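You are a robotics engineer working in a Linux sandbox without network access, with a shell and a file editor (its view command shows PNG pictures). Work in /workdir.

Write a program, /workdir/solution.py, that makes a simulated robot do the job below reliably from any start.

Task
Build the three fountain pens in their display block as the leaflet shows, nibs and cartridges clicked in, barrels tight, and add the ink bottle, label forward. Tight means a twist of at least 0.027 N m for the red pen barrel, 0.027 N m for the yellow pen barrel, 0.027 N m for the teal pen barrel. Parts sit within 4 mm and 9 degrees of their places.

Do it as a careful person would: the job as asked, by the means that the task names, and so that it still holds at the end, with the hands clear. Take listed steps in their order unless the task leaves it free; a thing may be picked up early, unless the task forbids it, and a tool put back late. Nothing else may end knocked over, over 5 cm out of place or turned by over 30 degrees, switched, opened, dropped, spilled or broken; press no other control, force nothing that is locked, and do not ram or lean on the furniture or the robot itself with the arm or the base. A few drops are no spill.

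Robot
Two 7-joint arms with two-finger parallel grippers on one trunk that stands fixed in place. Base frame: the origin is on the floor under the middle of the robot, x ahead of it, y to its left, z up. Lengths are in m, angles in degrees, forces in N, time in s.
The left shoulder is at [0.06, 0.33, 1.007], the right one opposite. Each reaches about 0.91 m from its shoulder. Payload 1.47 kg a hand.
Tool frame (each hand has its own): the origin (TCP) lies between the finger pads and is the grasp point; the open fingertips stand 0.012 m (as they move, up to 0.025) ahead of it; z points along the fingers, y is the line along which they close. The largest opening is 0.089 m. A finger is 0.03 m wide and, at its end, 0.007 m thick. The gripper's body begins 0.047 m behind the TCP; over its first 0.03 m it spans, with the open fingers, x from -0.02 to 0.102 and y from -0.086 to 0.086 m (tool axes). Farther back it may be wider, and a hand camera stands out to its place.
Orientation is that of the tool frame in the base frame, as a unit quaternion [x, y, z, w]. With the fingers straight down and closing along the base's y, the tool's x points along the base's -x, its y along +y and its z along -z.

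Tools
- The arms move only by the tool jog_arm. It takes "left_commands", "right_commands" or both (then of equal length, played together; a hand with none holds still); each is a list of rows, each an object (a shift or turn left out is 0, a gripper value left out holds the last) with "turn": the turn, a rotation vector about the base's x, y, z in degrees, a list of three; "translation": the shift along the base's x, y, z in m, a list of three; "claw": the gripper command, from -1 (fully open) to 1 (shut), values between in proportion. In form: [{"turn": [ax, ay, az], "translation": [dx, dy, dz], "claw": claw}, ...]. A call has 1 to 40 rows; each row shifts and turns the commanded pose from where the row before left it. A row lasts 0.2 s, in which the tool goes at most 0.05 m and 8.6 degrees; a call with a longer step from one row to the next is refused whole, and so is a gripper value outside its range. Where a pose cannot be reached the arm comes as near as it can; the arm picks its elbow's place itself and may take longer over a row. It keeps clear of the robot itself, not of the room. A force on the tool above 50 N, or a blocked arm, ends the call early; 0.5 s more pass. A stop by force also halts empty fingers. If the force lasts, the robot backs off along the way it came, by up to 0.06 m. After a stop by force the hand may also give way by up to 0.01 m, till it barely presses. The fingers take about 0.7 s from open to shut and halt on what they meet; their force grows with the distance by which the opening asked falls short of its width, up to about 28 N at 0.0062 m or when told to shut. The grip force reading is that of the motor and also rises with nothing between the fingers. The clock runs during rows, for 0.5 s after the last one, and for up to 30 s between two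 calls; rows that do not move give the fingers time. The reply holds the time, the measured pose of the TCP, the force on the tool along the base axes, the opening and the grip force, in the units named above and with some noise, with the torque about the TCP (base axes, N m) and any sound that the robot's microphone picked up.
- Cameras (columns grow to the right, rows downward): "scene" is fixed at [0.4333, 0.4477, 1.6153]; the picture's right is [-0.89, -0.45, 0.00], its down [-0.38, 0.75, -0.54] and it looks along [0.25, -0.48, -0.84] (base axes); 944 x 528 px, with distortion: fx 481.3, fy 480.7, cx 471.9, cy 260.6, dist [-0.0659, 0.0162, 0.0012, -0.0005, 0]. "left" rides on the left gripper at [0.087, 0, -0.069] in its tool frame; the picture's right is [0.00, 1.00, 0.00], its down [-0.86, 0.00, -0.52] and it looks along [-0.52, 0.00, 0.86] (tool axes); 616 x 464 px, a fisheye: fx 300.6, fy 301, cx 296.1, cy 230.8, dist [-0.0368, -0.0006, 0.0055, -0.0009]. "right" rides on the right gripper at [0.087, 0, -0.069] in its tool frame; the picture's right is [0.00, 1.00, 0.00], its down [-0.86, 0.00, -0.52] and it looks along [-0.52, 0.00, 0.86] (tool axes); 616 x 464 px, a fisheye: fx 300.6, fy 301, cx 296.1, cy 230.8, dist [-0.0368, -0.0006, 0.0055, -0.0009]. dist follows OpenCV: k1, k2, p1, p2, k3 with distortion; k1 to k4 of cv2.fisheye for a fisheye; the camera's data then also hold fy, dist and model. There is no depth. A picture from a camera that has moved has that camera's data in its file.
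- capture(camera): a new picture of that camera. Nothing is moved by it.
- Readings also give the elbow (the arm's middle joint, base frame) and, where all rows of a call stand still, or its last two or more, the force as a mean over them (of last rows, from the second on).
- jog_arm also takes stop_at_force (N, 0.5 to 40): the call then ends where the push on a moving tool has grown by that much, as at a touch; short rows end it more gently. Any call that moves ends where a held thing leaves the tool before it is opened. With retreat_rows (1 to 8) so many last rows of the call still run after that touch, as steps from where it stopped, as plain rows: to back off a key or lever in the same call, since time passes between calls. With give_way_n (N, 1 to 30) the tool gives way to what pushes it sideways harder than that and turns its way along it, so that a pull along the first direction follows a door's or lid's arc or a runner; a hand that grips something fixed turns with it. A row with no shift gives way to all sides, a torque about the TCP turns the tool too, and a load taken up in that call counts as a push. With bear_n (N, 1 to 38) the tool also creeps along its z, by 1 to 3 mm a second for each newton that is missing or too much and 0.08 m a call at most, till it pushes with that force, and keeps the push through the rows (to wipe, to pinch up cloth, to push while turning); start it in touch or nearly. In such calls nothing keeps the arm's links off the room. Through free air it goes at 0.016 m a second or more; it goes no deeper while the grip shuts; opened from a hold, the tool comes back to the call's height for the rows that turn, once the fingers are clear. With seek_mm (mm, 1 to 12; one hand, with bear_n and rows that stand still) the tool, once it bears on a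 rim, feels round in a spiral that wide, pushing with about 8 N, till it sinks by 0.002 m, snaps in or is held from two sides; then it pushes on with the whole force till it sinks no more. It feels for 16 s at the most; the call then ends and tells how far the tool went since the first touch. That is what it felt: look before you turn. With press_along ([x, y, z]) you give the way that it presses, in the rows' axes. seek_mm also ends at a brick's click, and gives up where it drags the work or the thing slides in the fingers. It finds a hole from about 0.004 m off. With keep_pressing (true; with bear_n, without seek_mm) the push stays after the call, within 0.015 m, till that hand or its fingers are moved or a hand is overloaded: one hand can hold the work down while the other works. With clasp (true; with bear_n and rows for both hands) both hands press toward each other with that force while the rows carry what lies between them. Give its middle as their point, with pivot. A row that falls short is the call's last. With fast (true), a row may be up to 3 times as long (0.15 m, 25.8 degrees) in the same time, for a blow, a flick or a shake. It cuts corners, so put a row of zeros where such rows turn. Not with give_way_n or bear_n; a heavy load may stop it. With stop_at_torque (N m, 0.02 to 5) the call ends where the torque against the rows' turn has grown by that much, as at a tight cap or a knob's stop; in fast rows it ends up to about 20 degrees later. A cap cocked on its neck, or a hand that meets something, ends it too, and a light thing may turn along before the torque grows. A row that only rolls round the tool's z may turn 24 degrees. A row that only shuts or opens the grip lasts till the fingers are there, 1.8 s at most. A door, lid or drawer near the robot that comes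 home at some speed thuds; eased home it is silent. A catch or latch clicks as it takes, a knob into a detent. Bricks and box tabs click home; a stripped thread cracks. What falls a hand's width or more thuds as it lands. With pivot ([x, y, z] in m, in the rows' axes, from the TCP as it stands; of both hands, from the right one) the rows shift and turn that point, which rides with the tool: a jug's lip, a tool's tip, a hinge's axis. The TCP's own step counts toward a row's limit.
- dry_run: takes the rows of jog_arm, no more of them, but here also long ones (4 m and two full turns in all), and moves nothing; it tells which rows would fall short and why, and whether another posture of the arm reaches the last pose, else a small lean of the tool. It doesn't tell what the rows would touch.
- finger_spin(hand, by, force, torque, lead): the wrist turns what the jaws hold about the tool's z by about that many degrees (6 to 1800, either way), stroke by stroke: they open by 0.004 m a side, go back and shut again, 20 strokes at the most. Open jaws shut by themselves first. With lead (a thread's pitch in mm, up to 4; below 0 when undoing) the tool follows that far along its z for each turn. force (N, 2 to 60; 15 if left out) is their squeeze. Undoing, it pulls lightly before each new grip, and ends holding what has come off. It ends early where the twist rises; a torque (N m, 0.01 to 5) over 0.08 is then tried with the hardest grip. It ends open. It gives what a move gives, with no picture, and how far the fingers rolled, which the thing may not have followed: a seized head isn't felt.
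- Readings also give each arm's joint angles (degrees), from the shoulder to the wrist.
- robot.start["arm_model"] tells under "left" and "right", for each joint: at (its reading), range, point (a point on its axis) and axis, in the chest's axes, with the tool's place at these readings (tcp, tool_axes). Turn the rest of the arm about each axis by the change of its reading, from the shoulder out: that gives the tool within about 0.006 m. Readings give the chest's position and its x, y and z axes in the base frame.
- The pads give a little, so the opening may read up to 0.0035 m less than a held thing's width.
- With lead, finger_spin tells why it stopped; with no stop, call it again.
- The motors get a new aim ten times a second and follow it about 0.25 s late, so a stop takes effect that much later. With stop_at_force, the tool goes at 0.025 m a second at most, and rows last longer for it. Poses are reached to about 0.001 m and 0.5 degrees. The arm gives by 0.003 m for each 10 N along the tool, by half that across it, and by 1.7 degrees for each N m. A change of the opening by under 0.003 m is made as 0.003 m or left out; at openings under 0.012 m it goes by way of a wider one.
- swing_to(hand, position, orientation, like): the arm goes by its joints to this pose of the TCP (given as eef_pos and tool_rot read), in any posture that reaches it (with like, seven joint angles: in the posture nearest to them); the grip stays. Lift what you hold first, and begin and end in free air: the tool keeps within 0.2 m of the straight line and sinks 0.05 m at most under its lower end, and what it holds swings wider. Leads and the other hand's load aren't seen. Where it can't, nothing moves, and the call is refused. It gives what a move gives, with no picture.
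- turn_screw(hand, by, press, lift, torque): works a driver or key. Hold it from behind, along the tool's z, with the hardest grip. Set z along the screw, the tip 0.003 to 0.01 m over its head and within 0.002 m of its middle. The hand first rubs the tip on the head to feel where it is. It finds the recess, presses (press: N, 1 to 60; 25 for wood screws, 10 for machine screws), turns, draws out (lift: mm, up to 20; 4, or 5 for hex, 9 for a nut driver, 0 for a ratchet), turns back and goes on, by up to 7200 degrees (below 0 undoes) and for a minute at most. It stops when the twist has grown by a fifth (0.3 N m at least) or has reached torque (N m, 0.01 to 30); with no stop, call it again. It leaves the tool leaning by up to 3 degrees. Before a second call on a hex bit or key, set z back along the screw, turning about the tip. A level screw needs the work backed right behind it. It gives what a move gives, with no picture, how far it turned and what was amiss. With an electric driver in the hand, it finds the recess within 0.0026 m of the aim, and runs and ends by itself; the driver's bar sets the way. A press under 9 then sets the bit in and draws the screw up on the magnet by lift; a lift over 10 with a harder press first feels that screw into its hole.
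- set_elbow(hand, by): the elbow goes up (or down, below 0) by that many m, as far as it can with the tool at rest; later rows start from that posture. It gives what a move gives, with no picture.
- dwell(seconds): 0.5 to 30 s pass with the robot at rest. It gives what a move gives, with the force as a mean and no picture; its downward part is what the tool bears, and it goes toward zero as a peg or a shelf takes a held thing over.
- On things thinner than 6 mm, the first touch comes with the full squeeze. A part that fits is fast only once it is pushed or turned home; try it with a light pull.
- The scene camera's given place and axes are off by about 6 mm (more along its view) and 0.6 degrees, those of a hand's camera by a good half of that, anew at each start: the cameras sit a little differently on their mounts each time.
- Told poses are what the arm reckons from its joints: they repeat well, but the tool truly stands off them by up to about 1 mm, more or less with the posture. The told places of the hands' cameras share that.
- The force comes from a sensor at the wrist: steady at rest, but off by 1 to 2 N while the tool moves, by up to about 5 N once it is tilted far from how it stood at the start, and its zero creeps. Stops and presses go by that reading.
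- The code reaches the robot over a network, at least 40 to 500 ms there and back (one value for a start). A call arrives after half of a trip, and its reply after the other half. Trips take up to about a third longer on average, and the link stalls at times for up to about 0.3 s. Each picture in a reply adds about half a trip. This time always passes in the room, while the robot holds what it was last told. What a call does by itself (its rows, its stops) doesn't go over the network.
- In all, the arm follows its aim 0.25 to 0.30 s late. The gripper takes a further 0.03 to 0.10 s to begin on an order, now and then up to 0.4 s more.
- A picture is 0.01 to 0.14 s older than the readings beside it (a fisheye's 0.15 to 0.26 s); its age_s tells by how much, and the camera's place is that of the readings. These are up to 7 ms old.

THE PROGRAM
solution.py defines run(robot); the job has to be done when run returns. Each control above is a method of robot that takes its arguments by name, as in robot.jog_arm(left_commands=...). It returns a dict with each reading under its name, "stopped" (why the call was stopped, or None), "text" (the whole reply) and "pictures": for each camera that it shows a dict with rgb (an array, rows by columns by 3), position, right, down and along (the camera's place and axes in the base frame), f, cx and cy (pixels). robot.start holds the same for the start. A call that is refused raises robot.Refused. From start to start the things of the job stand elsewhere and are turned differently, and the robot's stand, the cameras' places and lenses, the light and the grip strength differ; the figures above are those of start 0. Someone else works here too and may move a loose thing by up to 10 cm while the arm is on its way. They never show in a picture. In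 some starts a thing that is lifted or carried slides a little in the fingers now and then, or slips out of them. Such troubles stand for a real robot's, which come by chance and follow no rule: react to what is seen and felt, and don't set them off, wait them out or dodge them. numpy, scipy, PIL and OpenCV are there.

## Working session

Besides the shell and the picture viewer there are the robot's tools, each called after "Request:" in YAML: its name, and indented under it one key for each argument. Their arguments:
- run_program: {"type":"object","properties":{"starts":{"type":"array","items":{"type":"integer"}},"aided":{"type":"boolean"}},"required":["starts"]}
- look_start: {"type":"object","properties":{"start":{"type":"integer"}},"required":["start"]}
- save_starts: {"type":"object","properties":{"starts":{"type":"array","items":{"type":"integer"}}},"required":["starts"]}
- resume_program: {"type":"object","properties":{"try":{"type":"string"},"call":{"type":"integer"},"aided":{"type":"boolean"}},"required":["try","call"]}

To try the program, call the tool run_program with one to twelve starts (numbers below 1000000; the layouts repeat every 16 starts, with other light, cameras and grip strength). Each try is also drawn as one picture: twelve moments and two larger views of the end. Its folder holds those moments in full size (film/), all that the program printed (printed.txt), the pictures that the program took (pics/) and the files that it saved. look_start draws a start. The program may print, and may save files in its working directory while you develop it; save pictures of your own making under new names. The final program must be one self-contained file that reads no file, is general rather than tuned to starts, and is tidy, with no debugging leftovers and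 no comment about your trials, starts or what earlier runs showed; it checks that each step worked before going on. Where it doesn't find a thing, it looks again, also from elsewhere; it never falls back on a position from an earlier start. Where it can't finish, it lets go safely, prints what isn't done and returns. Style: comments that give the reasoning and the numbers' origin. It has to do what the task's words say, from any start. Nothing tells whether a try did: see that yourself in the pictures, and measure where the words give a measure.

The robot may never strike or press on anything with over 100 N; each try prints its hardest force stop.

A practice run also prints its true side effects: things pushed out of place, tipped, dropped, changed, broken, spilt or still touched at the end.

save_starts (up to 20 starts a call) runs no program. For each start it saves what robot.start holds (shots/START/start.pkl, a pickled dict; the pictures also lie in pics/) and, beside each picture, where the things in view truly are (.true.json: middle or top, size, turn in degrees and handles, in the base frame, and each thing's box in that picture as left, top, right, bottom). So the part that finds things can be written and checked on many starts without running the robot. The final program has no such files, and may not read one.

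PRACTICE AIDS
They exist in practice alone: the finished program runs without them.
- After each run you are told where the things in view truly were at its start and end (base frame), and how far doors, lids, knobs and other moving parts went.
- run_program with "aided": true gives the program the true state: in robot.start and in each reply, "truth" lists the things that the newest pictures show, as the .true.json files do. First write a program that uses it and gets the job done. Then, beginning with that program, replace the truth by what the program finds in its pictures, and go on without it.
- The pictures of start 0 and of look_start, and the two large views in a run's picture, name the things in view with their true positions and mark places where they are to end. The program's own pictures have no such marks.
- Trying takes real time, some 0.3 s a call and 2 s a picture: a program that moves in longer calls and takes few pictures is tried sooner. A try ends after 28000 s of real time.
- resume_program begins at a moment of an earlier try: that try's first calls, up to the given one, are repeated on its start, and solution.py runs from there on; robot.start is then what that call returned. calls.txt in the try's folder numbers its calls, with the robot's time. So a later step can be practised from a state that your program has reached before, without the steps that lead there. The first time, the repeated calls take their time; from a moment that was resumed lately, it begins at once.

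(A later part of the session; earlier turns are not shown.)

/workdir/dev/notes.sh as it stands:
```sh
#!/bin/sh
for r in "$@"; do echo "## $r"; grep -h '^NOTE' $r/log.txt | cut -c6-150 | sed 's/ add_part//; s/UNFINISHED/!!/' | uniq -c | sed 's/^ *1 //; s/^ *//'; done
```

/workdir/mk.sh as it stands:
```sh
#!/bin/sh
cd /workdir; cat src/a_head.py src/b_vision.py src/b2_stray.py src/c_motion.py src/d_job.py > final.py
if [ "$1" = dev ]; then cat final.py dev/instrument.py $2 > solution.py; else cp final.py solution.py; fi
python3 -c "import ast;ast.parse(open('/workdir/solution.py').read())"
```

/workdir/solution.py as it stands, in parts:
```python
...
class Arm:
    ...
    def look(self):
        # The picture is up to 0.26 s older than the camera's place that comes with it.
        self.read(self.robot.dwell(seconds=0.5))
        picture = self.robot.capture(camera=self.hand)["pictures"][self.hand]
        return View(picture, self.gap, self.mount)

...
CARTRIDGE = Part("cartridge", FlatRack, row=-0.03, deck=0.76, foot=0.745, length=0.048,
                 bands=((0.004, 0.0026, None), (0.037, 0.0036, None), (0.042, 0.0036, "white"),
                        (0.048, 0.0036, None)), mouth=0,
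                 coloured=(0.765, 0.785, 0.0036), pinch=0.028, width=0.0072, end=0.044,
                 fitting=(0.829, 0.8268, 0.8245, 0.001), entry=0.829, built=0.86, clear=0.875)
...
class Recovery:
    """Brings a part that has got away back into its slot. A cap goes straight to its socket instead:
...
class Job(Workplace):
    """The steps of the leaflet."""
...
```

Request:
run_program:
  starts: [85,86,87,88,89,90,91,92,93,94,95,96]
  aided: false

```text
start 85: the program ran to its end; ended at 3339 s after 1396 calls; force stops 0; side effects: none; picture: runs/051_start85/film.png
truly, at the start (base frame, m): pen display block middle [0.792, 0.004, 0.756], turned -102.0 degrees; red pen cap middle [0.634, 0.202, 0.775], turned -71.0 degrees; yellow pen cap middle [0.653, 0.146, 0.775], turned -71.0 degrees; teal pen cap middle [0.614, 0.259, 0.775], turned -71.0 degrees; square ink bottle middle [0.576, -0.245, 0.77], turned -49.0 degrees; red nib unit middle [0.595, 0.126, 0.785], turned -71.0 degrees; red ink cartridge middle [0.682, -0.352, 0.769], turned -107.0 degrees; red pen barrel middle [0.756, -0.312, 0.785], turned -107.0 degrees; yellow nib unit middle [0.556, 0.239, 0.785], turned -71.0 degrees; yellow ink cartridge middle [0.699, -0.295, 0.769], turned -107.0 degrees; yellow pen barrel middle [0.739, -0.37, 0.785], turned -107.0 degrees; teal nib unit middle [0.575, 0.182, 0.785], turned -71.0 degrees; teal ink cartridge middle [0.716, -0.237, 0.769], turned -107.0 degrees; teal pen barrel middle [0.774, -0.255, 0.785], turned -107.0 degrees; pen parts rack middle [0.728, -0.303, 0.75], turned -107.0 degrees; pen parts rack middle [0.607, 0.193, 0.765], turned -71.0 degrees
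truly, at the end (base frame, m): pen display block middle [0.792, 0.004, 0.756], turned -102.0 degrees; red pen cap middle [0.81, 0.093, 0.781], turned -101.0 degrees; yellow pen cap middle [0.798, 0.034, 0.781], turned -104.0 degrees; teal pen cap middle [0.784, -0.025, 0.781], turned -105.0 degrees; square ink bottle middle [0.774, -0.079, 0.78], turned -103.0 degrees; red nib unit middle [0.812, 0.092, 0.808], turned -102.0 degrees; red ink cartridge middle [0.95, 0.113, 0.744], turned -9.0 degrees; red pen barrel middle [0.756, -0.312, 0.785], turned -107.0 degrees; yellow nib unit middle [0.799, 0.033, 0.808], turned -102.0 degrees; yellow pen barrel middle [0.799, 0.033, 0.858], turned -80.0 degrees; teal nib unit middle [0.786, -0.025, 0.808], turned -105.0 degrees; teal ink cartridge middle [0.786, -0.025, 0.836], turned -95.0 degrees; teal pen barrel middle [0.786, -0.025, 0.858], turned -94.0 degrees; pen parts rack middle [0.607, 0.192, 0.765], turned -71.0 degrees; pen parts rack middle [0.728, -0.303, 0.75], turned -107.0 degrees
red cartridge: there is nothing under it
red cartridge: it is not to be seen
red cartridge: it is not to be seen
red cartridge: it is not to be seen
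red cartridge: it is not to be seen
red cartridge: it is not to be seen
red cartridge: it is not to be seen
red cartridge: it is not to be seen
Not done: red cartridge, red barrel

start 86: the program ran to its end; ended at 1361 s after 589 calls; force stops 0; side effects: none; picture: runs/051_start86/film.png
truly, at the start (base frame, m): pen display block middle [0.767, -0.022, 0.756], turned -113.0 degrees; red pen cap middle [0.685, 0.245, 0.775], turned -91.0 degrees; yellow pen cap middle [0.684, 0.185, 0.775], turned -91.0 degrees; teal pen cap middle [0.686, 0.305, 0.775], turned -91.0 degrees; square ink bottle middle [0.57, -0.24, 0.77], turned -80.0 degrees; red nib unit middle [0.622, 0.186, 0.785], turned -91.0 degrees; red ink cartridge middle [0.735, -0.347, 0.769], turned -68.0 degrees; red pen barrel middle [0.768, -0.268, 0.785], turned -68.0 degrees; yellow nib unit middle [0.624, 0.306, 0.785], turned -91.0 degrees; yellow ink cartridge middle [0.712, -0.291, 0.769], turned -68.0 degrees; yellow pen barrel middle [0.79, -0.324, 0.785], turned -68.0 degrees; teal nib unit middle [0.623, 0.246, 0.785], turned -91.0 degrees; teal ink cartridge middle [0.69, -0.235, 0.769], turned -68.0 degrees; teal pen barrel middle [0.745, -0.213, 0.785], turned -68.0 degrees; pack of birthday cards middle [0.566, -0.87, 0.95], turned -90.0 degrees; pack of birthday cards middle [0.7, -0.737, 0.95], turned 180.0 degrees
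truly, at the end (base frame, m): pen display block middle [0.767, -0.022, 0.756], turned -113.0 degrees; red pen cap middle [0.8, 0.062, 0.781], turned -115.0 degrees; yellow pen cap middle [0.777, 0.006, 0.781], turned -114.0 degrees; teal pen cap middle [0.753, -0.049, 0.781], turned -115.0 degrees; square ink bottle middle [0.735, -0.1, 0.78], turned -113.0 degrees; red nib unit middle [0.802, 0.061, 0.808], turned -113.0 degrees; red pen barrel middle [0.802, 0.061, 0.858], turned -45.0 degrees; yellow nib unit middle [0.778, 0.006, 0.808], turned -116.0 degrees; yellow pen barrel middle [0.778, 0.006, 0.858], turned -46.0 degrees; teal nib unit middle [0.755, -0.049, 0.808], turned -116.0 degrees; teal ink cartridge middle [0.755, -0.049, 0.836], turned -59.0 degrees; teal pen barrel middle [0.755, -0.049, 0.858], turned -57.0 degrees; pen parts rack middle [0.656, 0.245, 0.765], turned -91.0 degrees; pen parts rack middle [0.74, -0.28, 0.75], turned -68.0 degrees
red cap: two looks at the rack of caps and nibs do not agree
Done.

start 87: the program ran to its end; ended at 1040 s after 525 calls; force stops 0; side effects: none; picture: runs/051_start87/film.png
truly, at the start (base frame, m): pen display block middle [0.777, -0.014, 0.756], turned -102.0 degrees; red pen cap middle [0.641, 0.163, 0.775], turned -90.0 degrees; yellow pen cap middle [0.641, 0.103, 0.775], turned -90.0 degrees; teal pen cap middle [0.641, 0.223, 0.775], turned -90.0 degrees; square ink bottle middle [0.6, -0.116, 0.77], turned -96.0 degrees; red nib unit middle [0.58, 0.103, 0.785], turned -90.0 degrees; red ink cartridge middle [0.716, -0.372, 0.769], turned -76.0 degrees; red pen barrel middle [0.76, -0.3, 0.785], turned -76.0 degrees; yellow nib unit middle [0.58, 0.223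, 0.785], turned -90.0 degrees; yellow ink cartridge middle [0.702, -0.314, 0.769], turned -76.0 degrees; yellow pen barrel middle [0.775, -0.358, 0.785], turned -76.0 degrees; teal nib unit middle [0.58, 0.163, 0.785], turned -90.0 degrees; teal ink cartridge middle [0.687, -0.256, 0.769], turned -76.0 degrees; teal pen barrel middle [0.745, -0.241, 0.785], turned -76.0 degrees; pen parts rack middle [0.613, 0.163, 0.765], turned -90.0 degrees; pack of birthday cards middle [0.566, -0.87, 0.95], turned -90.0 degrees
truly, at the end (base frame, m): pen display block middle [0.777, -0.014, 0.756], turned -102.0 degrees; red pen cap middle [0.795, 0.074, 0.781], turned -102.0 degrees; yellow pen cap middle [0.782, 0.016, 0.781], turned -102.0 degrees; teal pen cap middle [0.769, -0.043, 0.781], turned -104.0 degrees; square ink bottle middle [0.759, -0.098, 0.78], turned -102.0 degrees; red nib unit middle [0.797, 0.074, 0.808], turned -103.0 degrees; red pen barrel middle [0.797, 0.074, 0.858], turned -51.0 degrees; yellow nib unit middle [0.784, 0.015, 0.808], turned -102.0 degrees; yellow pen barrel middle [0.784, 0.015, 0.858], turned -50.0 degrees; teal nib unit middle [0.771, -0.043, 0.808], turned -104.0 degrees; teal ink cartridge middle [0.771, -0.043, 0.836], turned -62.0 degrees; teal pen barrel middle [0.771, -0.043, 0.858], turned -63.0 degrees; pen parts rack middle [0.612, 0.163, 0.765], turned -90.0 degrees; pen parts rack middle [0.731, -0.307, 0.75], turned -76.0 degrees
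Done.

start 88: the program ran to its end; ended at 1028 s after 527 calls; force stops 0; side effects: none; picture: runs/051_start88/film.png
truly, at the start (base frame, m): pen display block middle [0.696, -0.015, 0.756], turned -66.0 degrees; red pen cap middle [0.691, 0.27, 0.775], turned -63.0 degrees; yellow pen cap middle [0.718, 0.216, 0.775], turned -63.0 degrees; teal pen cap middle [0.664, 0.323, 0.775], turned -63.0 degrees; square ink bottle middle [0.56, -0.081, 0.77], turned -45.0 degrees; red nib unit middle [0.663, 0.188, 0.785], turned -63.0 degrees; red ink cartridge middle [0.701, -0.354, 0.769], turned -113.0 degrees; red pen barrel middle [0.78, -0.322, 0.785], turned -113.0 degrees; yellow nib unit middle [0.609, 0.295, 0.785], turned -63.0 degrees; yellow ink cartridge middle [0.724, -0.298, 0.769], turned -113.0 degrees; yellow pen barrel middle [0.756, -0.377, 0.785], turned -113.0 degrees; teal nib unit middle [0.636, 0.242, 0.785], turned -63.0 degrees; teal ink cartridge middle [0.748, -0.243, 0.769], turned -113.0 degrees; teal pen barrel middle [0.803, -0.267, 0.785], turned -113.0 degrees; pen parts rack middle [0.752, -0.31, 0.75], turned -113.0 degrees; pack of birthday cards middle [0.7, -0.737, 0.95], turned 180.0 degrees
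truly, at the end (base frame, m): pen display block middle [0.696, -0.015, 0.756], turned -66.0 degrees; red pen cap middle [0.657, 0.066, 0.781], turned -62.0 degrees; yellow pen cap middle [0.681, 0.011, 0.781], turned -64.0 degrees; teal pen cap middle [0.707, -0.043, 0.781], turned -65.0 degrees; square ink bottle middle [0.731, -0.092, 0.78], turned -66.0 degrees; red nib unit middle [0.659, 0.067, 0.808], turned -62.0 degrees; red pen barrel middle [0.659, 0.067, 0.858], turned -70.0 degrees; yellow nib unit middle [0.683, 0.012, 0.808], turned -64.0 degrees; yellow pen barrel middle [0.683, 0.012, 0.858], turned -78.0 degrees; teal nib unit middle [0.708, -0.043, 0.808], turned -64.0 degrees; teal ink cartridge middle [0.708, -0.043, 0.836], turned -95.0 degrees; teal pen barrel middle [0.708, -0.043, 0.858], turned -93.0 degrees; pen parts rack middle [0.665, 0.257, 0.765], turned -63.0 degrees; pen parts rack middle [0.752, -0.31, 0.75], turned -113.0 degrees
Done.

start 89: the program ran to its end; ended at 1045 s after 486 calls; force stops 0; side effects: none; picture: runs/051_start89/film.png
truly, at the start (base frame, m): pen display block middle [0.723, 0.003, 0.756], turned -78.0 degrees; red pen cap middle [0.71, 0.291, 0.775], turned -104.0 degrees; yellow pen cap middle [0.695, 0.233, 0.775], turned -104.0 degrees; teal pen cap middle [0.724, 0.35, 0.775], turned -104.0 degrees; square ink bottle middle [0.562, -0.156, 0.77], turned -38.0 degrees; red nib unit middle [0.636, 0.248, 0.785], turned -104.0 degrees; red ink cartridge middle [0.675, -0.321, 0.769], turned -88.0 degrees; red pen barrel middle [0.733, -0.259, 0.785], turned -88.0 degrees; yellow nib unit middle [0.664, 0.364, 0.785], turned -104.0 degrees; yellow ink cartridge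 middle [0.673, -0.261, 0.769], turned -88.0 degrees; yellow pen barrel middle [0.735, -0.319, 0.785], turned -88.0 degrees; teal nib unit middle [0.65, 0.306, 0.785], turned -104.0 degrees; teal ink cartridge middle [0.671, -0.201, 0.769], turned -88.0 degrees; teal pen barrel middle [0.731, -0.199, 0.785], turned -88.0 degrees; pen parts rack middle [0.703, -0.26, 0.75], turned -88.0 degrees
truly, at the end (base frame, m): pen display block middle [0.723, 0.003, 0.756], turned -78.0 degrees; red pen cap middle [0.701, 0.09, 0.781], turned -79.0 degrees; yellow pen cap middle [0.715, 0.032, 0.781], turned -80.0 degrees; teal pen cap middle [0.727, -0.027, 0.781], turned -77.0 degrees; square ink bottle middle [0.742, -0.08, 0.78], turned -78.0 degrees; red nib unit middle [0.702, 0.09, 0.808], turned -79.0 degrees; red pen barrel middle [0.702, 0.09, 0.858], turned -63.0 degrees; yellow nib unit middle [0.716, 0.032, 0.808], turned -83.0 degrees; yellow pen barrel middle [0.717, 0.032, 0.858], turned -67.0 degrees; teal nib unit middle [0.728, -0.026, 0.808], turned -78.0 degrees; teal ink cartridge middle [0.728, -0.026, 0.836], turned -77.0 degrees; teal pen barrel middle [0.728, -0.026, 0.858], turned -77.0 degrees; pen parts rack middle [0.682, 0.298, 0.765], turned -104.0 degrees; pen parts rack middle [0.703, -0.261, 0.75], turned -88.0 degrees
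Done.

start 90: the program ran to its end; ended at 976 s after 506 calls; force stops 0; side effects: none; picture: runs/051_start90/film.png
truly, at the start (base frame, m): pen display block middle [0.696, -0.012, 0.756], turned -97.0 degrees; red pen cap middle [0.646, 0.237, 0.775], turned -87.0 degrees; yellow pen cap middle [0.649, 0.177, 0.775], turned -87.0 degrees; teal pen cap middle [0.642, 0.296, 0.775], turned -87.0 degrees; square ink bottle middle [0.55, -0.202, 0.77], turned -77.0 degrees; red nib unit middle [0.588, 0.173, 0.785], turned -87.0 degrees; red ink cartridge middle [0.706, -0.311, 0.769], turned -105.0 degrees; red pen barrel middle [0.779, -0.269, 0.785], turned -105.0 degrees; yellow nib unit middle [0.58, 0.293, 0.785], turned -87.0 degrees; yellow ink cartridge middle [0.721, -0.254, 0.769], turned -105.0 degrees; yellow pen barrel middle [0.764, -0.327, 0.785], turned -105.0 degrees; teal nib unit middle [0.584, 0.233, 0.785], turned -87.0 degrees; teal ink cartridge middle [0.737, -0.196, 0.769], turned -105.0 degrees; teal pen barrel middle [0.795, -0.211, 0.785], turned -105.0 degrees; pen parts rack middle [0.617, 0.235, 0.765], turned -87.0 degrees
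truly, at the end (base frame, m): pen display block middle [0.696, -0.012, 0.756], turned -97.0 degrees; red pen cap middle [0.704, 0.078, 0.781], turned -95.0 degrees; yellow pen cap middle [0.698, 0.018, 0.781], turned -96.0 degrees; teal pen cap middle [0.691, -0.042, 0.781], turned -98.0 degrees; square ink bottle middle [0.687, -0.097, 0.78], turned -97.0 degrees; red nib unit middle [0.706, 0.078, 0.808], turned -93.0 degrees; red pen barrel middle [0.706, 0.078, 0.858], turned -75.0 degrees; yellow nib unit middle [0.699, 0.018, 0.808], turned -94.0 degrees; yellow pen barrel middle [0.699, 0.018, 0.858], turned -75.0 degrees; teal nib unit middle [0.693, -0.042, 0.808], turned -96.0 degrees; teal ink cartridge middle [0.693, -0.042, 0.836], turned -92.0 degrees; teal pen barrel middle [0.693, -0.042, 0.858], turned -91.0 degrees; pen parts rack middle [0.617, 0.234, 0.765], turned -87.0 degrees; pen parts rack middle [0.75, -0.261, 0.75], turned -105.0 degrees
Done.

start 91: the program ran to its end; ended at 1018 s after 485 calls; force stops 0; side effects: none; picture: runs/051_start91/film.png
truly, at the start (base frame, m): pen display block middle [0.749, -0.017, 0.756], turned -93.0 degrees; red pen cap middle [0.742, 0.247, 0.775], turned -74.0 degrees; yellow pen cap middle [0.759, 0.189, 0.775], turned -74.0 degrees; teal pen cap middle [0.725, 0.304, 0.775], turned -74.0 degrees; square ink bottle middle [0.572, -0.231, 0.77], turned -86.0 degrees; red nib unit middle [0.7, 0.172, 0.785], turned -74.0 degrees; red ink cartridge middle [0.675, -0.335, 0.769], turned -96.0 degrees; red pen barrel middle [0.741, -0.282, 0.785], turned -96.0 degrees; yellow nib unit middle [0.666, 0.287, 0.785], turned -74.0 degrees; yellow ink cartridge middle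 [0.681, -0.275, 0.769], turned -96.0 degrees; yellow pen barrel middle [0.734, -0.341, 0.785], turned -96.0 degrees; teal nib unit middle [0.683, 0.229, 0.785], turned -74.0 degrees; teal ink cartridge middle [0.688, -0.216, 0.769], turned -96.0 degrees; teal pen barrel middle [0.747, -0.222, 0.785], turned -96.0 degrees; pen parts rack middle [0.711, -0.278, 0.75], turned -96.0 degrees
truly, at the end (base frame, m): pen display block middle [0.749, -0.017, 0.756], turned -93.0 degrees; red pen cap middle [0.752, 0.073, 0.781], turned -91.0 degrees; yellow pen cap middle [0.749, 0.013, 0.781], turned -94.0 degrees; teal pen cap middle [0.746, -0.047, 0.781], turned -95.0 degrees; square ink bottle middle [0.746, -0.102, 0.78], turned -93.0 degrees; red nib unit middle [0.753, 0.073, 0.808], turned -91.0 degrees; red pen barrel middle [0.753, 0.073, 0.858], turned -68.0 degrees; yellow nib unit middle [0.75, 0.013, 0.808], turned -91.0 degrees; yellow pen barrel middle [0.75, 0.013, 0.858], turned -65.0 degrees; teal nib unit middle [0.747, -0.047, 0.808], turned -93.0 degrees; teal ink cartridge middle [0.747, -0.047, 0.836], turned -84.0 degrees; teal pen barrel middle [0.747, -0.047, 0.858], turned -82.0 degrees; pen parts rack middle [0.714, 0.239, 0.765], turned -74.0 degrees; pen parts rack middle [0.711, -0.279, 0.75], turned -96.0 degrees
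Done.

start 92: the program ran to its end; ended at 1022 s after 513 calls; force stops 0; side effects: none; picture: runs/051_start92/film.png
truly, at the start (base frame, m): pen display block middle [0.699, -0.007, 0.756], turned -64.0 degrees; red pen cap middle [0.765, 0.283, 0.775], turned -89.0 degrees; yellow pen cap middle [0.765, 0.223, 0.775], turned -89.0 degrees; teal pen cap middle [0.764, 0.343, 0.775], turned -89.0 degrees; square ink bottle middle [0.574, -0.195, 0.77], turned -64.0 degrees; red nib unit middle [0.704, 0.223, 0.785], turned -89.0 degrees; red ink cartridge middle [0.664, -0.343, 0.769], turned -103.0 degrees; red pen barrel middle [0.736, -0.299, 0.785], turned -103.0 degrees; yellow nib unit middle [0.702, 0.343, 0.785], turned -89.0 degrees; yellow ink cartridge middle [0.677, -0.285, 0.769], turned -103.0 degrees; yellow pen barrel middle [0.722, -0.357, 0.785], turned -103.0 degrees; teal nib unit middle [0.703, 0.283, 0.785], turned -89.0 degrees; teal ink cartridge middle [0.691, -0.227, 0.769], turned -103.0 degrees; teal pen barrel middle [0.749, -0.24, 0.785], turned -103.0 degrees; pack of birthday cards middle [0.566, -0.87, 0.95], turned -90.0 degrees; pack of birthday cards middle [0.7, -0.737, 0.95], turned 180.0 degrees
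truly, at the end (base frame, m): pen display block middle [0.699, -0.007, 0.756], turned -64.0 degrees; red pen cap middle [0.657, 0.073, 0.781], turned -66.0 degrees; yellow pen cap middle [0.684, 0.02, 0.781], turned -66.0 degrees; teal pen cap middle [0.71, -0.035, 0.781], turned -63.0 degrees; square ink bottle middle [0.737, -0.082, 0.78], turned -64.0 degrees; red nib unit middle [0.659, 0.073, 0.808], turned -62.0 degrees; red pen barrel middle [0.659, 0.073, 0.858], turned -72.0 degrees; yellow nib unit middle [0.686, 0.02, 0.808], turned -65.0 degrees; yellow pen barrel middle [0.686, 0.02, 0.858], turned -71.0 degrees; teal nib unit middle [0.711, -0.034, 0.808], turned -61.0 degrees; teal ink cartridge middle [0.711, -0.034, 0.836], turned -85.0 degrees; teal pen barrel middle [0.711, -0.034, 0.858], turned -83.0 degrees; pen parts rack middle [0.706, -0.292, 0.75], turned -103.0 degrees; pen parts rack middle [0.734, 0.282, 0.765], turned -90.0 degrees
Done.

start 93: the program ran to its end; ended at 990 s after 492 calls; force stops 0; side effects: none; picture: runs/051_start93/film.png
truly, at the start (base frame, m): pen display block middle [0.711, -0.015, 0.756], turned -85.0 degrees; red pen cap middle [0.709, 0.289, 0.775], turned -61.0 degrees; yellow pen cap middle [0.738, 0.237, 0.775], turned -61.0 degrees; teal pen cap middle [0.68, 0.341, 0.775], turned -61.0 degrees; square ink bottle middle [0.586, -0.099, 0.77], turned -78.0 degrees; red nib unit middle [0.684, 0.206, 0.785], turned -61.0 degrees; red ink cartridge middle [0.701, -0.328, 0.769], turned -80.0 degrees; red pen barrel middle [0.75, -0.259, 0.785], turned -80.0 degrees; yellow nib unit middle [0.626, 0.311, 0.785], turned -61.0 degrees; yellow ink cartridge middle [0.69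, -0.269, 0.769], turned -80.0 degrees; yellow pen barrel middle [0.76, -0.318, 0.785], turned -80.0 degrees; teal nib unit middle [0.655, 0.259, 0.785], turned -61.0 degrees; teal ink cartridge middle [0.68, -0.21, 0.769], turned -80.0 degrees; teal pen barrel middle [0.739, -0.2, 0.785], turned -80.0 degrees; pen parts rack middle [0.684, 0.275, 0.765], turned -61.0 degrees; pen parts rack middle [0.72, -0.264, 0.75], turned -80.0 degrees
truly, at the end (base frame, m): pen display block middle [0.711, -0.015, 0.756], turned -85.0 degrees; red pen cap middle [0.701, 0.075, 0.781], turned -85.0 degrees; yellow pen cap middle [0.707, 0.015, 0.781], turned -88.0 degrees; teal pen cap middle [0.712, -0.045, 0.781], turned -85.0 degrees; square ink bottle middle [0.718, -0.1, 0.78], turned -85.0 degrees; red nib unit middle [0.703, 0.075, 0.808], turned -84.0 degrees; red pen barrel middle [0.703, 0.075, 0.858], turned -52.0 degrees; yellow nib unit middle [0.708, 0.015, 0.808], turned -86.0 degrees; yellow pen barrel middle [0.708, 0.015, 0.858], turned -54.0 degrees; teal nib unit middle [0.713, -0.045, 0.808], turned -87.0 degrees; teal ink cartridge middle [0.713, -0.045, 0.836], turned -71.0 degrees; teal pen barrel middle [0.713, -0.045, 0.858], turned -70.0 degrees; pen parts rack middle [0.684, 0.275, 0.765], turned -61.0 degrees; pen parts rack middle [0.72, -0.264, 0.75], turned -80.0 degrees
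Done.

start 94: the program ran to its end; ended at 971 s after 504 calls; force stops 0; side effects: none; picture: runs/051_start94/film.png
truly, at the start (base frame, m): pen display block middle [0.773, 0.016, 0.756], turned -113.0 degrees; red pen cap middle [0.628, 0.145, 0.775], turned -100.0 degrees; yellow pen cap middle [0.617, 0.086, 0.775], turned -100.0 degrees; teal pen cap middle [0.638, 0.204, 0.775], turned -100.0 degrees; square ink bottle middle [0.548, -0.064, 0.77], turned -80.0 degrees; red nib unit middle [0.557, 0.097, 0.785], turned -100.0 degrees; red ink cartridge middle [0.689, -0.288, 0.769], turned -109.0 degrees; red pen barrel middle [0.765, -0.25, 0.785], turned -109.0 degrees; yellow nib unit middle [0.578, 0.215, 0.785], turned -100.0 degrees; yellow ink cartridge middle [0.708, -0.231, 0.769], turned -109.0 degrees; yellow pen barrel middle [0.746, -0.307, 0.785], turned -109.0 degrees; teal nib unit middle [0.567, 0.156, 0.785], turned -100.0 degrees; teal ink cartridge middle [0.727, -0.174, 0.769], turned -109.0 degrees; teal pen barrel middle [0.784, -0.193, 0.785], turned -109.0 degrees; pen parts rack middle [0.6, 0.15, 0.765], turned -100.0 degrees
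truly, at the end (base frame, m): pen display block middle [0.773, 0.016, 0.756], turned -113.0 degrees; red pen cap middle [0.806, 0.1, 0.781], turned -112.0 degrees; yellow pen cap middle [0.783, 0.045, 0.781], turned -113.0 degrees; teal pen cap middle [0.759, -0.011, 0.781], turned -116.0 degrees; square ink bottle middle [0.74, -0.063, 0.78], turned -113.0 degrees; red pen barrel middle [0.808, 0.1, 0.858], turned -85.0 degrees; yellow nib unit middle [0.784, 0.044, 0.808], turned -114.0 degrees; yellow pen barrel middle [0.784, 0.044, 0.858], turned -82.0 degrees; teal nib unit middle [0.76, -0.011, 0.808], turned -118.0 degrees; teal ink cartridge middle [0.76, -0.011, 0.836], turned -102.0 degrees; teal pen barrel middle [0.76, -0.011, 0.858], turned -99.0 degrees; pen parts rack middle [0.6, 0.15, 0.765], turned -100.0 degrees; pen parts rack middle [0.736, -0.241, 0.75], turned -108.0 degrees
Done.

start 95: the program ran to its end; ended at 1148 s after 597 calls; force stops 0; side effects: none; picture: runs/051_start95/film.png
truly, at the start (base frame, m): pen display block middle [0.762, -0.009, 0.756], turned -65.0 degrees; red pen cap middle [0.622, 0.197, 0.775], turned -94.0 degrees; yellow pen cap middle [0.618, 0.137, 0.775], turned -94.0 degrees; teal pen cap middle [0.627, 0.256, 0.775], turned -94.0 degrees; square ink bottle middle [0.586, -0.255, 0.77], turned -70.0 degrees; red nib unit middle [0.556, 0.142, 0.785], turned -94.0 degrees; red ink cartridge middle [0.668, -0.308, 0.769], turned -110.0 degrees; red pen barrel middle [0.745, -0.273, 0.785], turned -110.0 degrees; yellow nib unit middle [0.566, 0.261, 0.785], turned -94.0 degrees; yellow ink cartridge middle [0.689, -0.252, 0.769], turned -110.0 degrees; yellow pen barrel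 middle [0.724, -0.329, 0.785], turned -110.0 degrees; teal nib unit middle [0.561, 0.201, 0.785], turned -94.0 degrees; teal ink cartridge middle [0.71, -0.195, 0.769], turned -110.0 degrees; teal pen barrel middle [0.766, -0.216, 0.785], turned -110.0 degrees; pen parts rack middle [0.594, 0.199, 0.765], turned -94.0 degrees
truly, at the end (base frame, m): pen display block middle [0.762, -0.009, 0.756], turned -65.0 degrees; red pen cap middle [0.722, 0.071, 0.781], turned -67.0 degrees; yellow pen cap middle [0.747, 0.017, 0.781], turned -65.0 degrees; teal pen cap middle [0.773, -0.037, 0.781], turned -64.0 degrees; square ink bottle middle [0.799, -0.085, 0.78], turned -65.0 degrees; red nib unit middle [0.723, 0.072, 0.808], turned -67.0 degrees; red pen barrel middle [0.723, 0.072, 0.858], turned -85.0 degrees; yellow nib unit middle [0.748, 0.018, 0.808], turned -63.0 degrees; yellow pen barrel middle [0.748, 0.018, 0.858], turned -81.0 degrees; teal nib unit middle [0.774, -0.036, 0.808], turned -63.0 degrees; teal ink cartridge middle [0.774, -0.037, 0.836], turned -97.0 degrees; teal pen barrel middle [0.774, -0.037, 0.858], turned -94.0 degrees; pen parts rack middle [0.593, 0.199, 0.765], turned -94.0 degrees; pen parts rack middle [0.717, -0.262, 0.75], turned -110.0 degrees
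Done.

start 96: the program ran to its end; ended at 988 s after 502 calls; force stops 0; side effects: none; picture: runs/051_start96/film.png
truly, at the start (base frame, m): pen display block middle [0.775, 0.008, 0.756], turned -94.0 degrees; red pen cap middle [0.712, 0.273, 0.775], turned -105.0 degrees; yellow pen cap middle [0.697, 0.215, 0.775], turned -105.0 degrees; teal pen cap middle [0.727, 0.331, 0.775], turned -105.0 degrees; square ink bottle middle [0.578, -0.17, 0.77], turned -58.0 degrees; red nib unit middle [0.637, 0.231, 0.785], turned -105.0 degrees; red ink cartridge middle [0.705, -0.338, 0.769], turned -84.0 degrees; red pen barrel middle [0.758, -0.272, 0.785], turned -84.0 degrees; yellow nib unit middle [0.668, 0.347, 0.785], turned -105.0 degrees; yellow ink cartridge middle [0.699, -0.278, 0.769], turned -84.0 degrees; yellow pen barrel middle [0.765, -0.331, 0.785], turned -84.0 degrees; teal nib unit middle [0.652, 0.289, 0.785], turned -105.0 degrees; teal ink cartridge middle [0.692, -0.219, 0.769], turned -84.0 degrees; teal pen barrel middle [0.752, -0.212, 0.785], turned -84.0 degrees; pen parts rack middle [0.729, -0.275, 0.75], turned -84.0 degrees
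truly, at the end (base frame, m): pen display block middle [0.775, 0.008, 0.756], turned -94.0 degrees; red pen cap middle [0.779, 0.098, 0.781], turned -95.0 degrees; yellow pen cap middle [0.775, 0.038, 0.781], turned -95.0 degrees; teal pen cap middle [0.771, -0.022, 0.781], turned -95.0 degrees; square ink bottle middle [0.77, -0.077, 0.78], turned -93.0 degrees; red nib unit middle [0.781, 0.097, 0.808], turned -97.0 degrees; red pen barrel middle [0.781, 0.097, 0.858], turned -63.0 degrees; yellow nib unit middle [0.776, 0.038, 0.808], turned -99.0 degrees; yellow pen barrel middle [0.776, 0.038, 0.858], turned -61.0 degrees; teal nib unit middle [0.772, -0.022, 0.808], turned -97.0 degrees; teal ink cartridge middle [0.772, -0.022, 0.836], turned -73.0 degrees; teal pen barrel middle [0.772, -0.022, 0.858], turned -73.0 degrees; pen parts rack middle [0.684, 0.281, 0.765], turned -105.0 degrees; pen parts rack middle [0.729, -0.275, 0.75], turned -84.0 degrees
Done.
```

```bash
cd /workdir; cp solution.py final_v6.py; cat > dev/x10.py <<'E'

# ---- stop after the first cartridge
class Stop(Exception): pass
_at2=Job.attempt
def _attempt2(s,what,step,*a):
    if what=='yellow cartridge': raise Stop
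    return _at2(s,what,step,*a)
Job.attempt=_attempt2
_rr2=Recovery.run
def _r2(s):
    if s.part is CARTRIDGE: s.work.arm.look();raise Stop
    return _rr2(s)
Recovery.run=_r2
SHOW=6
E
./mk.sh dev dev/x10.py
```

```text
(no output)
```

Request:
run_program:
  starts: [85,86]
  aided: true

```text
start 85: the program ran to its end; ended at 523 s after 244 calls; force stops 0; side effects: none; picture: runs/052_start85/film.png
truly, at the start (base frame, m): pen display block middle [0.792, 0.004, 0.756], turned -102.0 degrees; red pen cap middle [0.634, 0.202, 0.775], turned -71.0 degrees; yellow pen cap middle [0.653, 0.146, 0.775], turned -71.0 degrees; teal pen cap middle [0.614, 0.259, 0.775], turned -71.0 degrees; square ink bottle middle [0.576, -0.245, 0.77], turned -49.0 degrees; red nib unit middle [0.595, 0.126, 0.785], turned -71.0 degrees; red ink cartridge middle [0.682, -0.352, 0.769], turned -107.0 degrees; red pen barrel middle [0.756, -0.312, 0.785], turned -107.0 degrees; yellow nib unit middle [0.556, 0.239, 0.785], turned -71.0 degrees; yellow ink cartridge middle [0.699, -0.295, 0.769], turned -107.0 degrees; yellow pen barrel middle [0.739, -0.37, 0.785], turned -107.0 degrees; teal nib unit middle [0.575, 0.182, 0.785], turned -71.0 degrees; teal ink cartridge middle [0.716, -0.237, 0.769], turned -107.0 degrees; teal pen barrel middle [0.774, -0.255, 0.785], turned -107.0 degrees; pen parts rack middle [0.728, -0.303, 0.75], turned -107.0 degrees; pen parts rack middle [0.607, 0.193, 0.765], turned -71.0 degrees
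truly, at the end (base frame, m): pen display block middle [0.792, 0.004, 0.756], turned -102.0 degrees; red pen cap middle [0.809, 0.093, 0.781], turned -103.0 degrees; yellow pen cap middle [0.796, 0.034, 0.781], turned -99.0 degrees; teal pen cap middle [0.784, -0.024, 0.781], turned -105.0 degrees; square ink bottle middle [0.576, -0.245, 0.77], turned -49.0 degrees; red nib unit middle [0.811, 0.092, 0.808], turned -100.0 degrees; red ink cartridge middle [0.908, 0.051, 0.744], turned 101.0 degrees; red pen barrel middle [0.756, -0.312, 0.785], turned -107.0 degrees; yellow nib unit middle [0.798, 0.034, 0.808], turned -98.0 degrees; yellow ink cartridge middle [0.699, -0.294, 0.769], turned -107.0 degrees; yellow pen barrel middle [0.739, -0.369, 0.785], turned -107.0 degrees; teal nib unit middle [0.786, -0.025, 0.808], turned -102.0 degrees; teal ink cartridge middle [0.716, -0.237, 0.769], turned -107.0 degrees; teal pen barrel middle [0.774, -0.254, 0.785], turned -107.0 degrees; pen parts rack middle [0.607, 0.192, 0.765], turned -71.0 degrees; pen parts rack middle [0.728, -0.303, 0.75], turned -107.0 degrees
  saw t cap 0.69 [ 0.786 -0.025  0.781] az 147 tilt 2 err [ 1.  0. -0.] T -105.0 0
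  saw y cap 0.65 [0.799 0.032 0.78 ] az 118 tilt 1 err [ 2. -2. -1.] T -99.0 0
  saw r cap 0.69 [0.813 0.091 0.781] az 162 tilt 2 err [ 4. -2.  0.] T -104.0 0
UNFINISHED red cartridge add_part there is nothing under it
EXC Traceback (most recent call last):
  File "solution.py", line 1479, in run
    try: _run(Spy(robot))
         ~~~~^^^^^^^^^^^^
  File "solution.py", line 1389, in run
    if not (colour in pens and surveyed[part.rack] and job.attempt(what, job.add_part, part, colour)):

start 86: the program ran to its end; ended at 625 s after 305 calls; force stops 0; side effects: none; picture: runs/052_start86/film.png
truly, at the start (base frame, m): pen display block middle [0.767, -0.022, 0.756], turned -113.0 degrees; red pen cap middle [0.685, 0.245, 0.775], turned -91.0 degrees; yellow pen cap middle [0.684, 0.185, 0.775], turned -91.0 degrees; teal pen cap middle [0.686, 0.305, 0.775], turned -91.0 degrees; square ink bottle middle [0.57, -0.24, 0.77], turned -80.0 degrees; red nib unit middle [0.622, 0.186, 0.785], turned -91.0 degrees; red ink cartridge middle [0.735, -0.347, 0.769], turned -68.0 degrees; red pen barrel middle [0.768, -0.268, 0.785], turned -68.0 degrees; yellow nib unit middle [0.624, 0.306, 0.785], turned -91.0 degrees; yellow ink cartridge middle [0.712, -0.291, 0.769], turned -68.0 degrees; yellow pen barrel middle [0.79, -0.324, 0.785], turned -68.0 degrees; teal nib unit middle [0.623, 0.246, 0.785], turned -91.0 degrees; teal ink cartridge middle [0.69, -0.235, 0.769], turned -68.0 degrees; teal pen barrel middle [0.745, -0.213, 0.785], turned -68.0 degrees; pack of birthday cards middle [0.566, -0.87, 0.95], turned -90.0 degrees; pack of birthday cards middle [0.7, -0.737, 0.95], turned 180.0 degrees
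truly, at the end (base frame, m): pen display block middle [0.767, -0.022, 0.756], turned -113.0 degrees; red pen cap middle [0.801, 0.062, 0.781], turned -111.0 degrees; yellow pen cap middle [0.776, 0.007, 0.781], turned -110.0 degrees; teal pen cap middle [0.753, -0.049, 0.781], turned -115.0 degrees; square ink bottle middle [0.57, -0.24, 0.77], turned -80.0 degrees; red nib unit middle [0.802, 0.061, 0.808], turned -114.0 degrees; red ink cartridge middle [0.802, 0.061, 0.836], turned -40.0 degrees; red pen barrel middle [0.768, -0.268, 0.785], turned -68.0 degrees; yellow nib unit middle [0.778, 0.006, 0.808], turned -96.0 degrees; yellow ink cartridge middle [0.712, -0.291, 0.769], turned -68.0 degrees; yellow pen barrel middle [0.79, -0.324, 0.785], turned -68.0 degrees; teal nib unit middle [0.754, -0.049, 0.808], turned -112.0 degrees; teal ink cartridge middle [0.69, -0.235, 0.769], turned -68.0 degrees; teal pen barrel middle [0.745, -0.213, 0.785], turned -68.0 degrees; leaflet middle [1.017, -0.062, 0.873], turned -94.0 degrees; pen parts rack middle [0.656, 0.245, 0.765], turned -91.0 degrees
  saw t cap 0.71 [ 0.756 -0.049  0.781] az 149 tilt 3 err [ 3. -1.  0.] T -116.0 0
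  saw y cap 0.59 [0.78  0.004 0.782] az 139 tilt 4 err [ 2. -3.  1.] T -110.0 0
UNFINISHED red cap add_part two looks at the rack of caps and nibs do not agree
  saw r cap 0.64 [0.689 0.244 0.778] az 172 tilt 7 err [ 4. -1.  3.] T -91.0 0
  saw r cap 0.68 [0.687 0.243 0.776] az 148 tilt 3 err [ 2. -2.  1.] T -91.0 0
RECOVERED red cap in slot
```

```bash
cd /workdir; sed -n '/===== red cartridge/,$p' runs/052_start85/log.txt | grep -v "^  File\|^    \|SEARCH" | cut -c1-250 | sed 's/add_part\///; s/ M \[[^]]*\]//' | head -60; echo; sed -n '/===== red cap/,/UNFIN/p' runs/052_start86/log.txt | cut -c1-200 | grep -v "stand_off"
```

```text
===== red cartridge add_part
attempt2/fetch/take_arm/go_home l 447.0 p [0.5547 0.2999 0.994 ] foot 0.9940 e [-0.3 -0.1 -1. ] F [-0.6, -0.7, -1.3] g 0.03 0.0 q [-39 -13  40 125  11  45  -4]  
_attempt2/fetch/release r 450.8 p [ 0.5546 -0.2999  0.9949] foot 0.9949 e [-0.4  0.4 -0.1] F [0.0, -0.1, 0.2] g 0.0295 0.1 q [ 24 -10 -19 125  -7  45   9]  
_attempt2/fetch/sight/stand_off r 454.0 p [ 0.5638 -0.347   0.8489] foot 0.8489 e [-0.3 -0.4 -1.1] F [0.4, -0.2, 0.2] g 0.0295 0.1 q [-34   7  35 154  12 -26 -11]  
  LOC 38 FlatRack True [  0.7212  -0.3015 -16.7944] err [-6.8  1.5  0.2]
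_attempt2/fetch/take r 458.8 p [ 0.675  -0.3501  0.7992] foot 0.7992 e [-0.2  0.2  0.2] F [0.0, -0.1, 0.6] g 0.0295 0.0 q [-17  30  22 129  24 -26 -27]  
_attempt2/fetch/take/feel r 461.1 p [ 0.6749 -0.3501  0.7736] foot 0.7736 e [-0.2  0.1  0.6] F [0.3, -0.3, 0.4] g 0.0295 0.1 q [-18  35  22 128  22 -29 -27]  
_attempt2/fetch/take r 462.6 p [ 0.6745 -0.3505  0.7734] foot 0.7734 e [-0.6 -0.3  0.4] F [0.4, -1.4, 0.5] g 0.0072 28.4 q [-18  35  22 128  22 -29 -27]  
_attempt2/fetch r 464.2 p [ 0.6748 -0.3501  0.803 ] foot 0.7746 e [-0.3  0.1  0. ] F [0.6, -0.7, 0.2] g 0.0072 27.4 q [-17  30  21 129  24 -25 -27]  
t2/fetch/insert/sight/stand_off r 468.8 p [0.7119 0.0362 0.8654] foot 0.8370 e [-0.6  0.9 -0. ] F [0.1, 0.3, 0.2] g 0.0072 27.3 q [ 37  38  -5  97  28   0 -23]  
  LOC 39 Block True [  0.7912   0.0053 -12.5569] err [-0.8  1.3 -0.6]
_attempt2/fetch/insert r 473.3 p [0.8107 0.0931 0.8654] foot 0.8370 e [-0. -0. -0.] F [0.0, 0.5, -0.1] g 0.0072 27.6 q [ 37  64 -15  52  23  21 -10]  
attempt2/fetch/insert/peck/feel r 475.3 p [0.8114 0.0935 0.8575] foot 0.8291 e [0.7 0.3 4.6] F [0.1, 0.1, 1.3] g 0.0072 28.1 q [ 37  65 -15  52  22  20 -10] STOP 
_attempt2/fetch/insert/peck r 476.9 p [0.8103 0.0931 0.8622] foot 0.8338 e [ 0.2  0.3 -0.3] F [0.3, 0.1, 0.1] g 0.0072 28.1 q [ 37  64 -15  52  22  20 -10]  
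attempt2/fetch/insert/peck/feel r 478.8 p [0.8103 0.0927 0.8573] foot 0.8289 e [ 0.1 -0.2  4.4] F [0.5, 0.3, 1.0] g 0.0072 27.1 q [ 37  65 -14  52  22  20 -10] STOP 
_attempt2/fetch/insert/peck r 480.4 p [0.8098 0.094  0.8631] foot 0.8347 e [-0.1 -0.3  0.7] F [0.0, 0.4, 0.1] g 0.0072 28.6 q [ 38  64 -15  52  22  20 -10]  
attempt2/fetch/insert/peck/feel r 482.3 p [0.8108 0.094  0.8572] foot 0.8288 e [ 0.9 -0.3  4.3] F [0.5, -0.1, 1.0] g 0.0072 27.9 q [ 37  65 -14  52  22  20 -10] STOP 
_attempt2/fetch/insert/peck r 483.9 p [0.8112 0.0917 0.8624] foot 0.8340 e [-0.5 -0.1 -0. ] F [-0.1, 0.3, 0.2] g 0.0072 28.0 q [ 37  64 -14  52  22  20 -10]  
attempt2/fetch/insert/peck/feel r 486.0 p [0.8121 0.0922 0.8573] foot 0.8289 e [0.5 0.4 4.4] F [0.5, 0.3, 0.9] g 0.0072 28.3 q [ 37  65 -14  52  22  19 -10] STOP 
_attempt2/fetch/insert/peck r 487.6 p [0.8094 0.0935 0.8628] foot 0.8344 e [0.4 0.4 0.4] F [0.3, 0.2, -0.1] g 0.0072 27.6 q [ 37  64 -14  52  22  20 -10]  
attempt2/fetch/insert/peck/feel r 489.5 p [0.81   0.0935 0.8573] foot 0.8289 e [1.  0.3 4.4] F [0.1, 0.1, 0.5] g 0.0072 27.7 q [ 37  65 -14  52  22  20 -10] STOP 
_attempt2/fetch/insert/peck r 491.1 p [0.8101 0.0914 0.8626] foot 0.8342 e [0.2 0.2 0.2] F [0.3, 0.2, 0.0] g 0.0072 28.3 q [ 37  64 -14  53  22  20 -10]  
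attempt2/fetch/insert/peck/feel r 493.0 p [0.8105 0.0913 0.8573] foot 0.8289 e [0.5 0.1 4.4] F [0.2, 0.1, 1.0] g 0.0072 28.5 q [ 37  64 -14  53  22  19 -10] STOP 
_attempt2/fetch/insert/peck r 494.6 p [0.8126 0.0943 0.8626] foot 0.8342 e [ 0.  -0.2  0.2] F [0.3, 0.2, 0.4] g 0.0072 27.7 q [ 37  65 -14  51  21  21  -9]  
attempt2/fetch/insert/peck/feel r 496.2 p [0.8125 0.0946 0.8532] foot 0.8248 e [0.  0.2 0.3] F [0.2, 0.4, 0.3] g 0.0072 27.6 q [ 37  66 -14  51  21  20  -9]  
_attempt2/click_in/click r 497.8 p [0.8115 0.0938 0.8472] foot 0.8188 e [-0.1 -0.1  0.3] F [0.1, 0.2, 0.0] g 0.0072 28.3 q [ 37  66 -14  51  22  19 -10]  
_attempt2/click_in/click r 499.5 p [0.8124 0.0947 0.8462] foot 0.8178 e [0.9 0.6 5.3] F [0.4, 0.3, 4.8] g 0.0072 27.9 q [ 37  66 -13  52  22  18 -10]  
_attempt2/click_in/click r 501.0 p [0.8127 0.095  0.8459] foot 0.8175 e [ 2.   1.4 11. ] F [0.2, 0.6, 8.9] g 0.0072 27.5 q [ 37  66 -13  52  22  17 -10]  
_attempt2/click_in/click r 502.8 p [0.813  0.0955 0.8458] foot 0.8174 e [ 3.3  2.6 16.9] F [0.7, 0.4, 12.8] g 0.0072 28.0 q [ 37  66 -13  52  22  16 -10]  
_attempt2/click_in/click r 504.4 p [0.8131 0.0946 0.8456] foot 0.8172 e [ 4.5  2.8 22.7] F [1.6, 0.5, 16.6] g 0.0072 28.1 q [ 37  66 -12  54  22  15 -11]  
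_attempt2/click_in/click r 506.1 p [0.8125 0.0945 0.846 ] foot 0.8176 e [ 0.  -0.1  0.1] F [0.4, 0.3, 1.5] g 0.0072 27.7 q [ 37  67 -14  51  21  19  -9]  
_attempt2/click_in/click r 507.9 p [0.8122 0.0944 0.8463] foot 0.8179 e [-0.3 -0.2  0.4] F [0.2, 0.0, 0.3] g 0.0 21.3 q [ 37  66 -14  51  21  19  -9]  
_attempt2/click_in/click r 509.6 p [0.8115 0.0947 0.8404] foot 0.8120 e [-0.1  0.6  0.5] F [-0.2, 0.0, 0.1] g 0.0 21.5 q [ 37  67 -13  51  21  19 -10]  
_attempt2/click_in/click r 511.1 p [0.8117 0.0937 0.8342] foot 0.8058 e [0.5 0.3 0.3] F [0.2, -0.2, 0.2] g 0.0 21.4 q [ 36  67 -13  51  21  18 -10]  
NOTE UNFINISHED red cartridge add_part there is nothing under it
red cartridge: there is nothing under it
_attempt2/release r 512.6 p [0.8116 0.0938 0.8343] foot 0.8059 e [-0.1  0.1  0.1] F [0.0, 0.1, 0.0] g 0.03 0.1 q [ 36  67 -13  51  21  18 -10]  
_attempt2/go_home r 517.8 p [ 0.5552 -0.2996  0.9948] foot 0.9948 e [ 0.2  0.4 -0.2] F [0.1, -0.2, 0.1] g 0.03 0.0 q [ 44 -12 -37 124 -13  46  13]  
NOTE EXC Traceback (most recent call last):
<run_path>.Stop


===== red cap add_part
attempt2/add_part/fetch/take_arm/go_home l 254.2 p [0.5547 0.2998 0.9949] foot 0.9949 e [-0.3 -0.2 -0.1] F [0.0, 0.5, -0.1] M [-0.05, -0.05, -0.03] g 0.0228 0.1 q [ -3 -10   6 125   0  45   4]  
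_attempt2/add_part/fetch/release l 255.6 p [0.555  0.3001 0.9949] foot 0.9949 e [ 0.1  0.2 -0. ] F [0.3, 0.3, 0.2] M [-0.03, -0.01, -0.02] g 0.0299 0.0 q [ -3 -10   6 125   0  45   4]  
  SEARCH SteppedRack [(array([ 0.6559,  0.2444, -0.8343]), np.float64(0.29)), (array([ 0.5892,  0.2319, -0.8589]), np.float64(0.31)), (array([ 0.5896,  0.2606, -0.8616]), np.float64(0.31)), (array([ 0
  LOC 28 SteppedRack True [ 0.5892  0.2319 -0.8589] err [-66.8 -14.1   0.1]
  SEARCH SteppedRack [(array([ 0.6552,  0.2441, -0.9859]), np.float64(0.54)), (array([ 0.6556,  0.2732, -0.9566]), np.float64(0.3)), (array([ 0.6558,  0.2815, -0.9487]), np.float64(0.31)), (array([ 0.
  LOC 29 SteppedRack True [ 0.6552  0.2441 -0.9859] err [-0.8 -1.9  0. ]
  SEARCH SteppedRack [(array([ 0.656 ,  0.2443, -0.8827]), np.float64(0.3)), (array([ 0.5892,  0.2316, -0.8534]), np.float64(0.31)), (array([ 0.5896,  0.2604, -0.8634]), np.float64(0.31)), (array([ 0.
  LOC 30 SteppedRack True [ 0.5892  0.2316 -0.8534] err [-66.8 -14.4   0.1]
  SEARCH SteppedRack [(array([ 0.655 ,  0.2443, -0.9239]), np.float64(0.51)), (array([ 0.6555,  0.2765, -0.9402]), np.float64(0.29)), (array([ 0.6556,  0.282 , -0.9131]), np.float64(0.31)), (array([ 0
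  LOC 31 SteppedRack True [ 0.655   0.2443 -0.9239] err [-1.  -1.7  0.1]
  SEARCH SteppedRack [(array([ 0.6556,  0.2441, -0.8325]), np.float64(0.3)), (array([ 0.5889,  0.2315, -0.8577]), np.float64(0.32)), (array([ 0.5894,  0.2603, -0.8726]), np.float64(0.31)), (array([ 0.
  LOC 32 SteppedRack True [ 0.5889  0.2315 -0.8577] err [-67.1 -14.5   0.1]
  SEARCH SteppedRack [(array([ 0.655 ,  0.2443, -0.9432]), np.float64(0.58)), (array([ 0.655 ,  0.2443, -0.9586]), np.float64(0.58)), (array([ 0.6555,  0.2772, -0.9609]), np.float64(0.34)), (array([ 0
  LOC 33 SteppedRack True [ 0.655   0.2443 -0.9432] err [-1.  -1.7  0.1]
NOTE UNFINISHED red cap add_part two looks at the rack of caps and nibs do not agree
```

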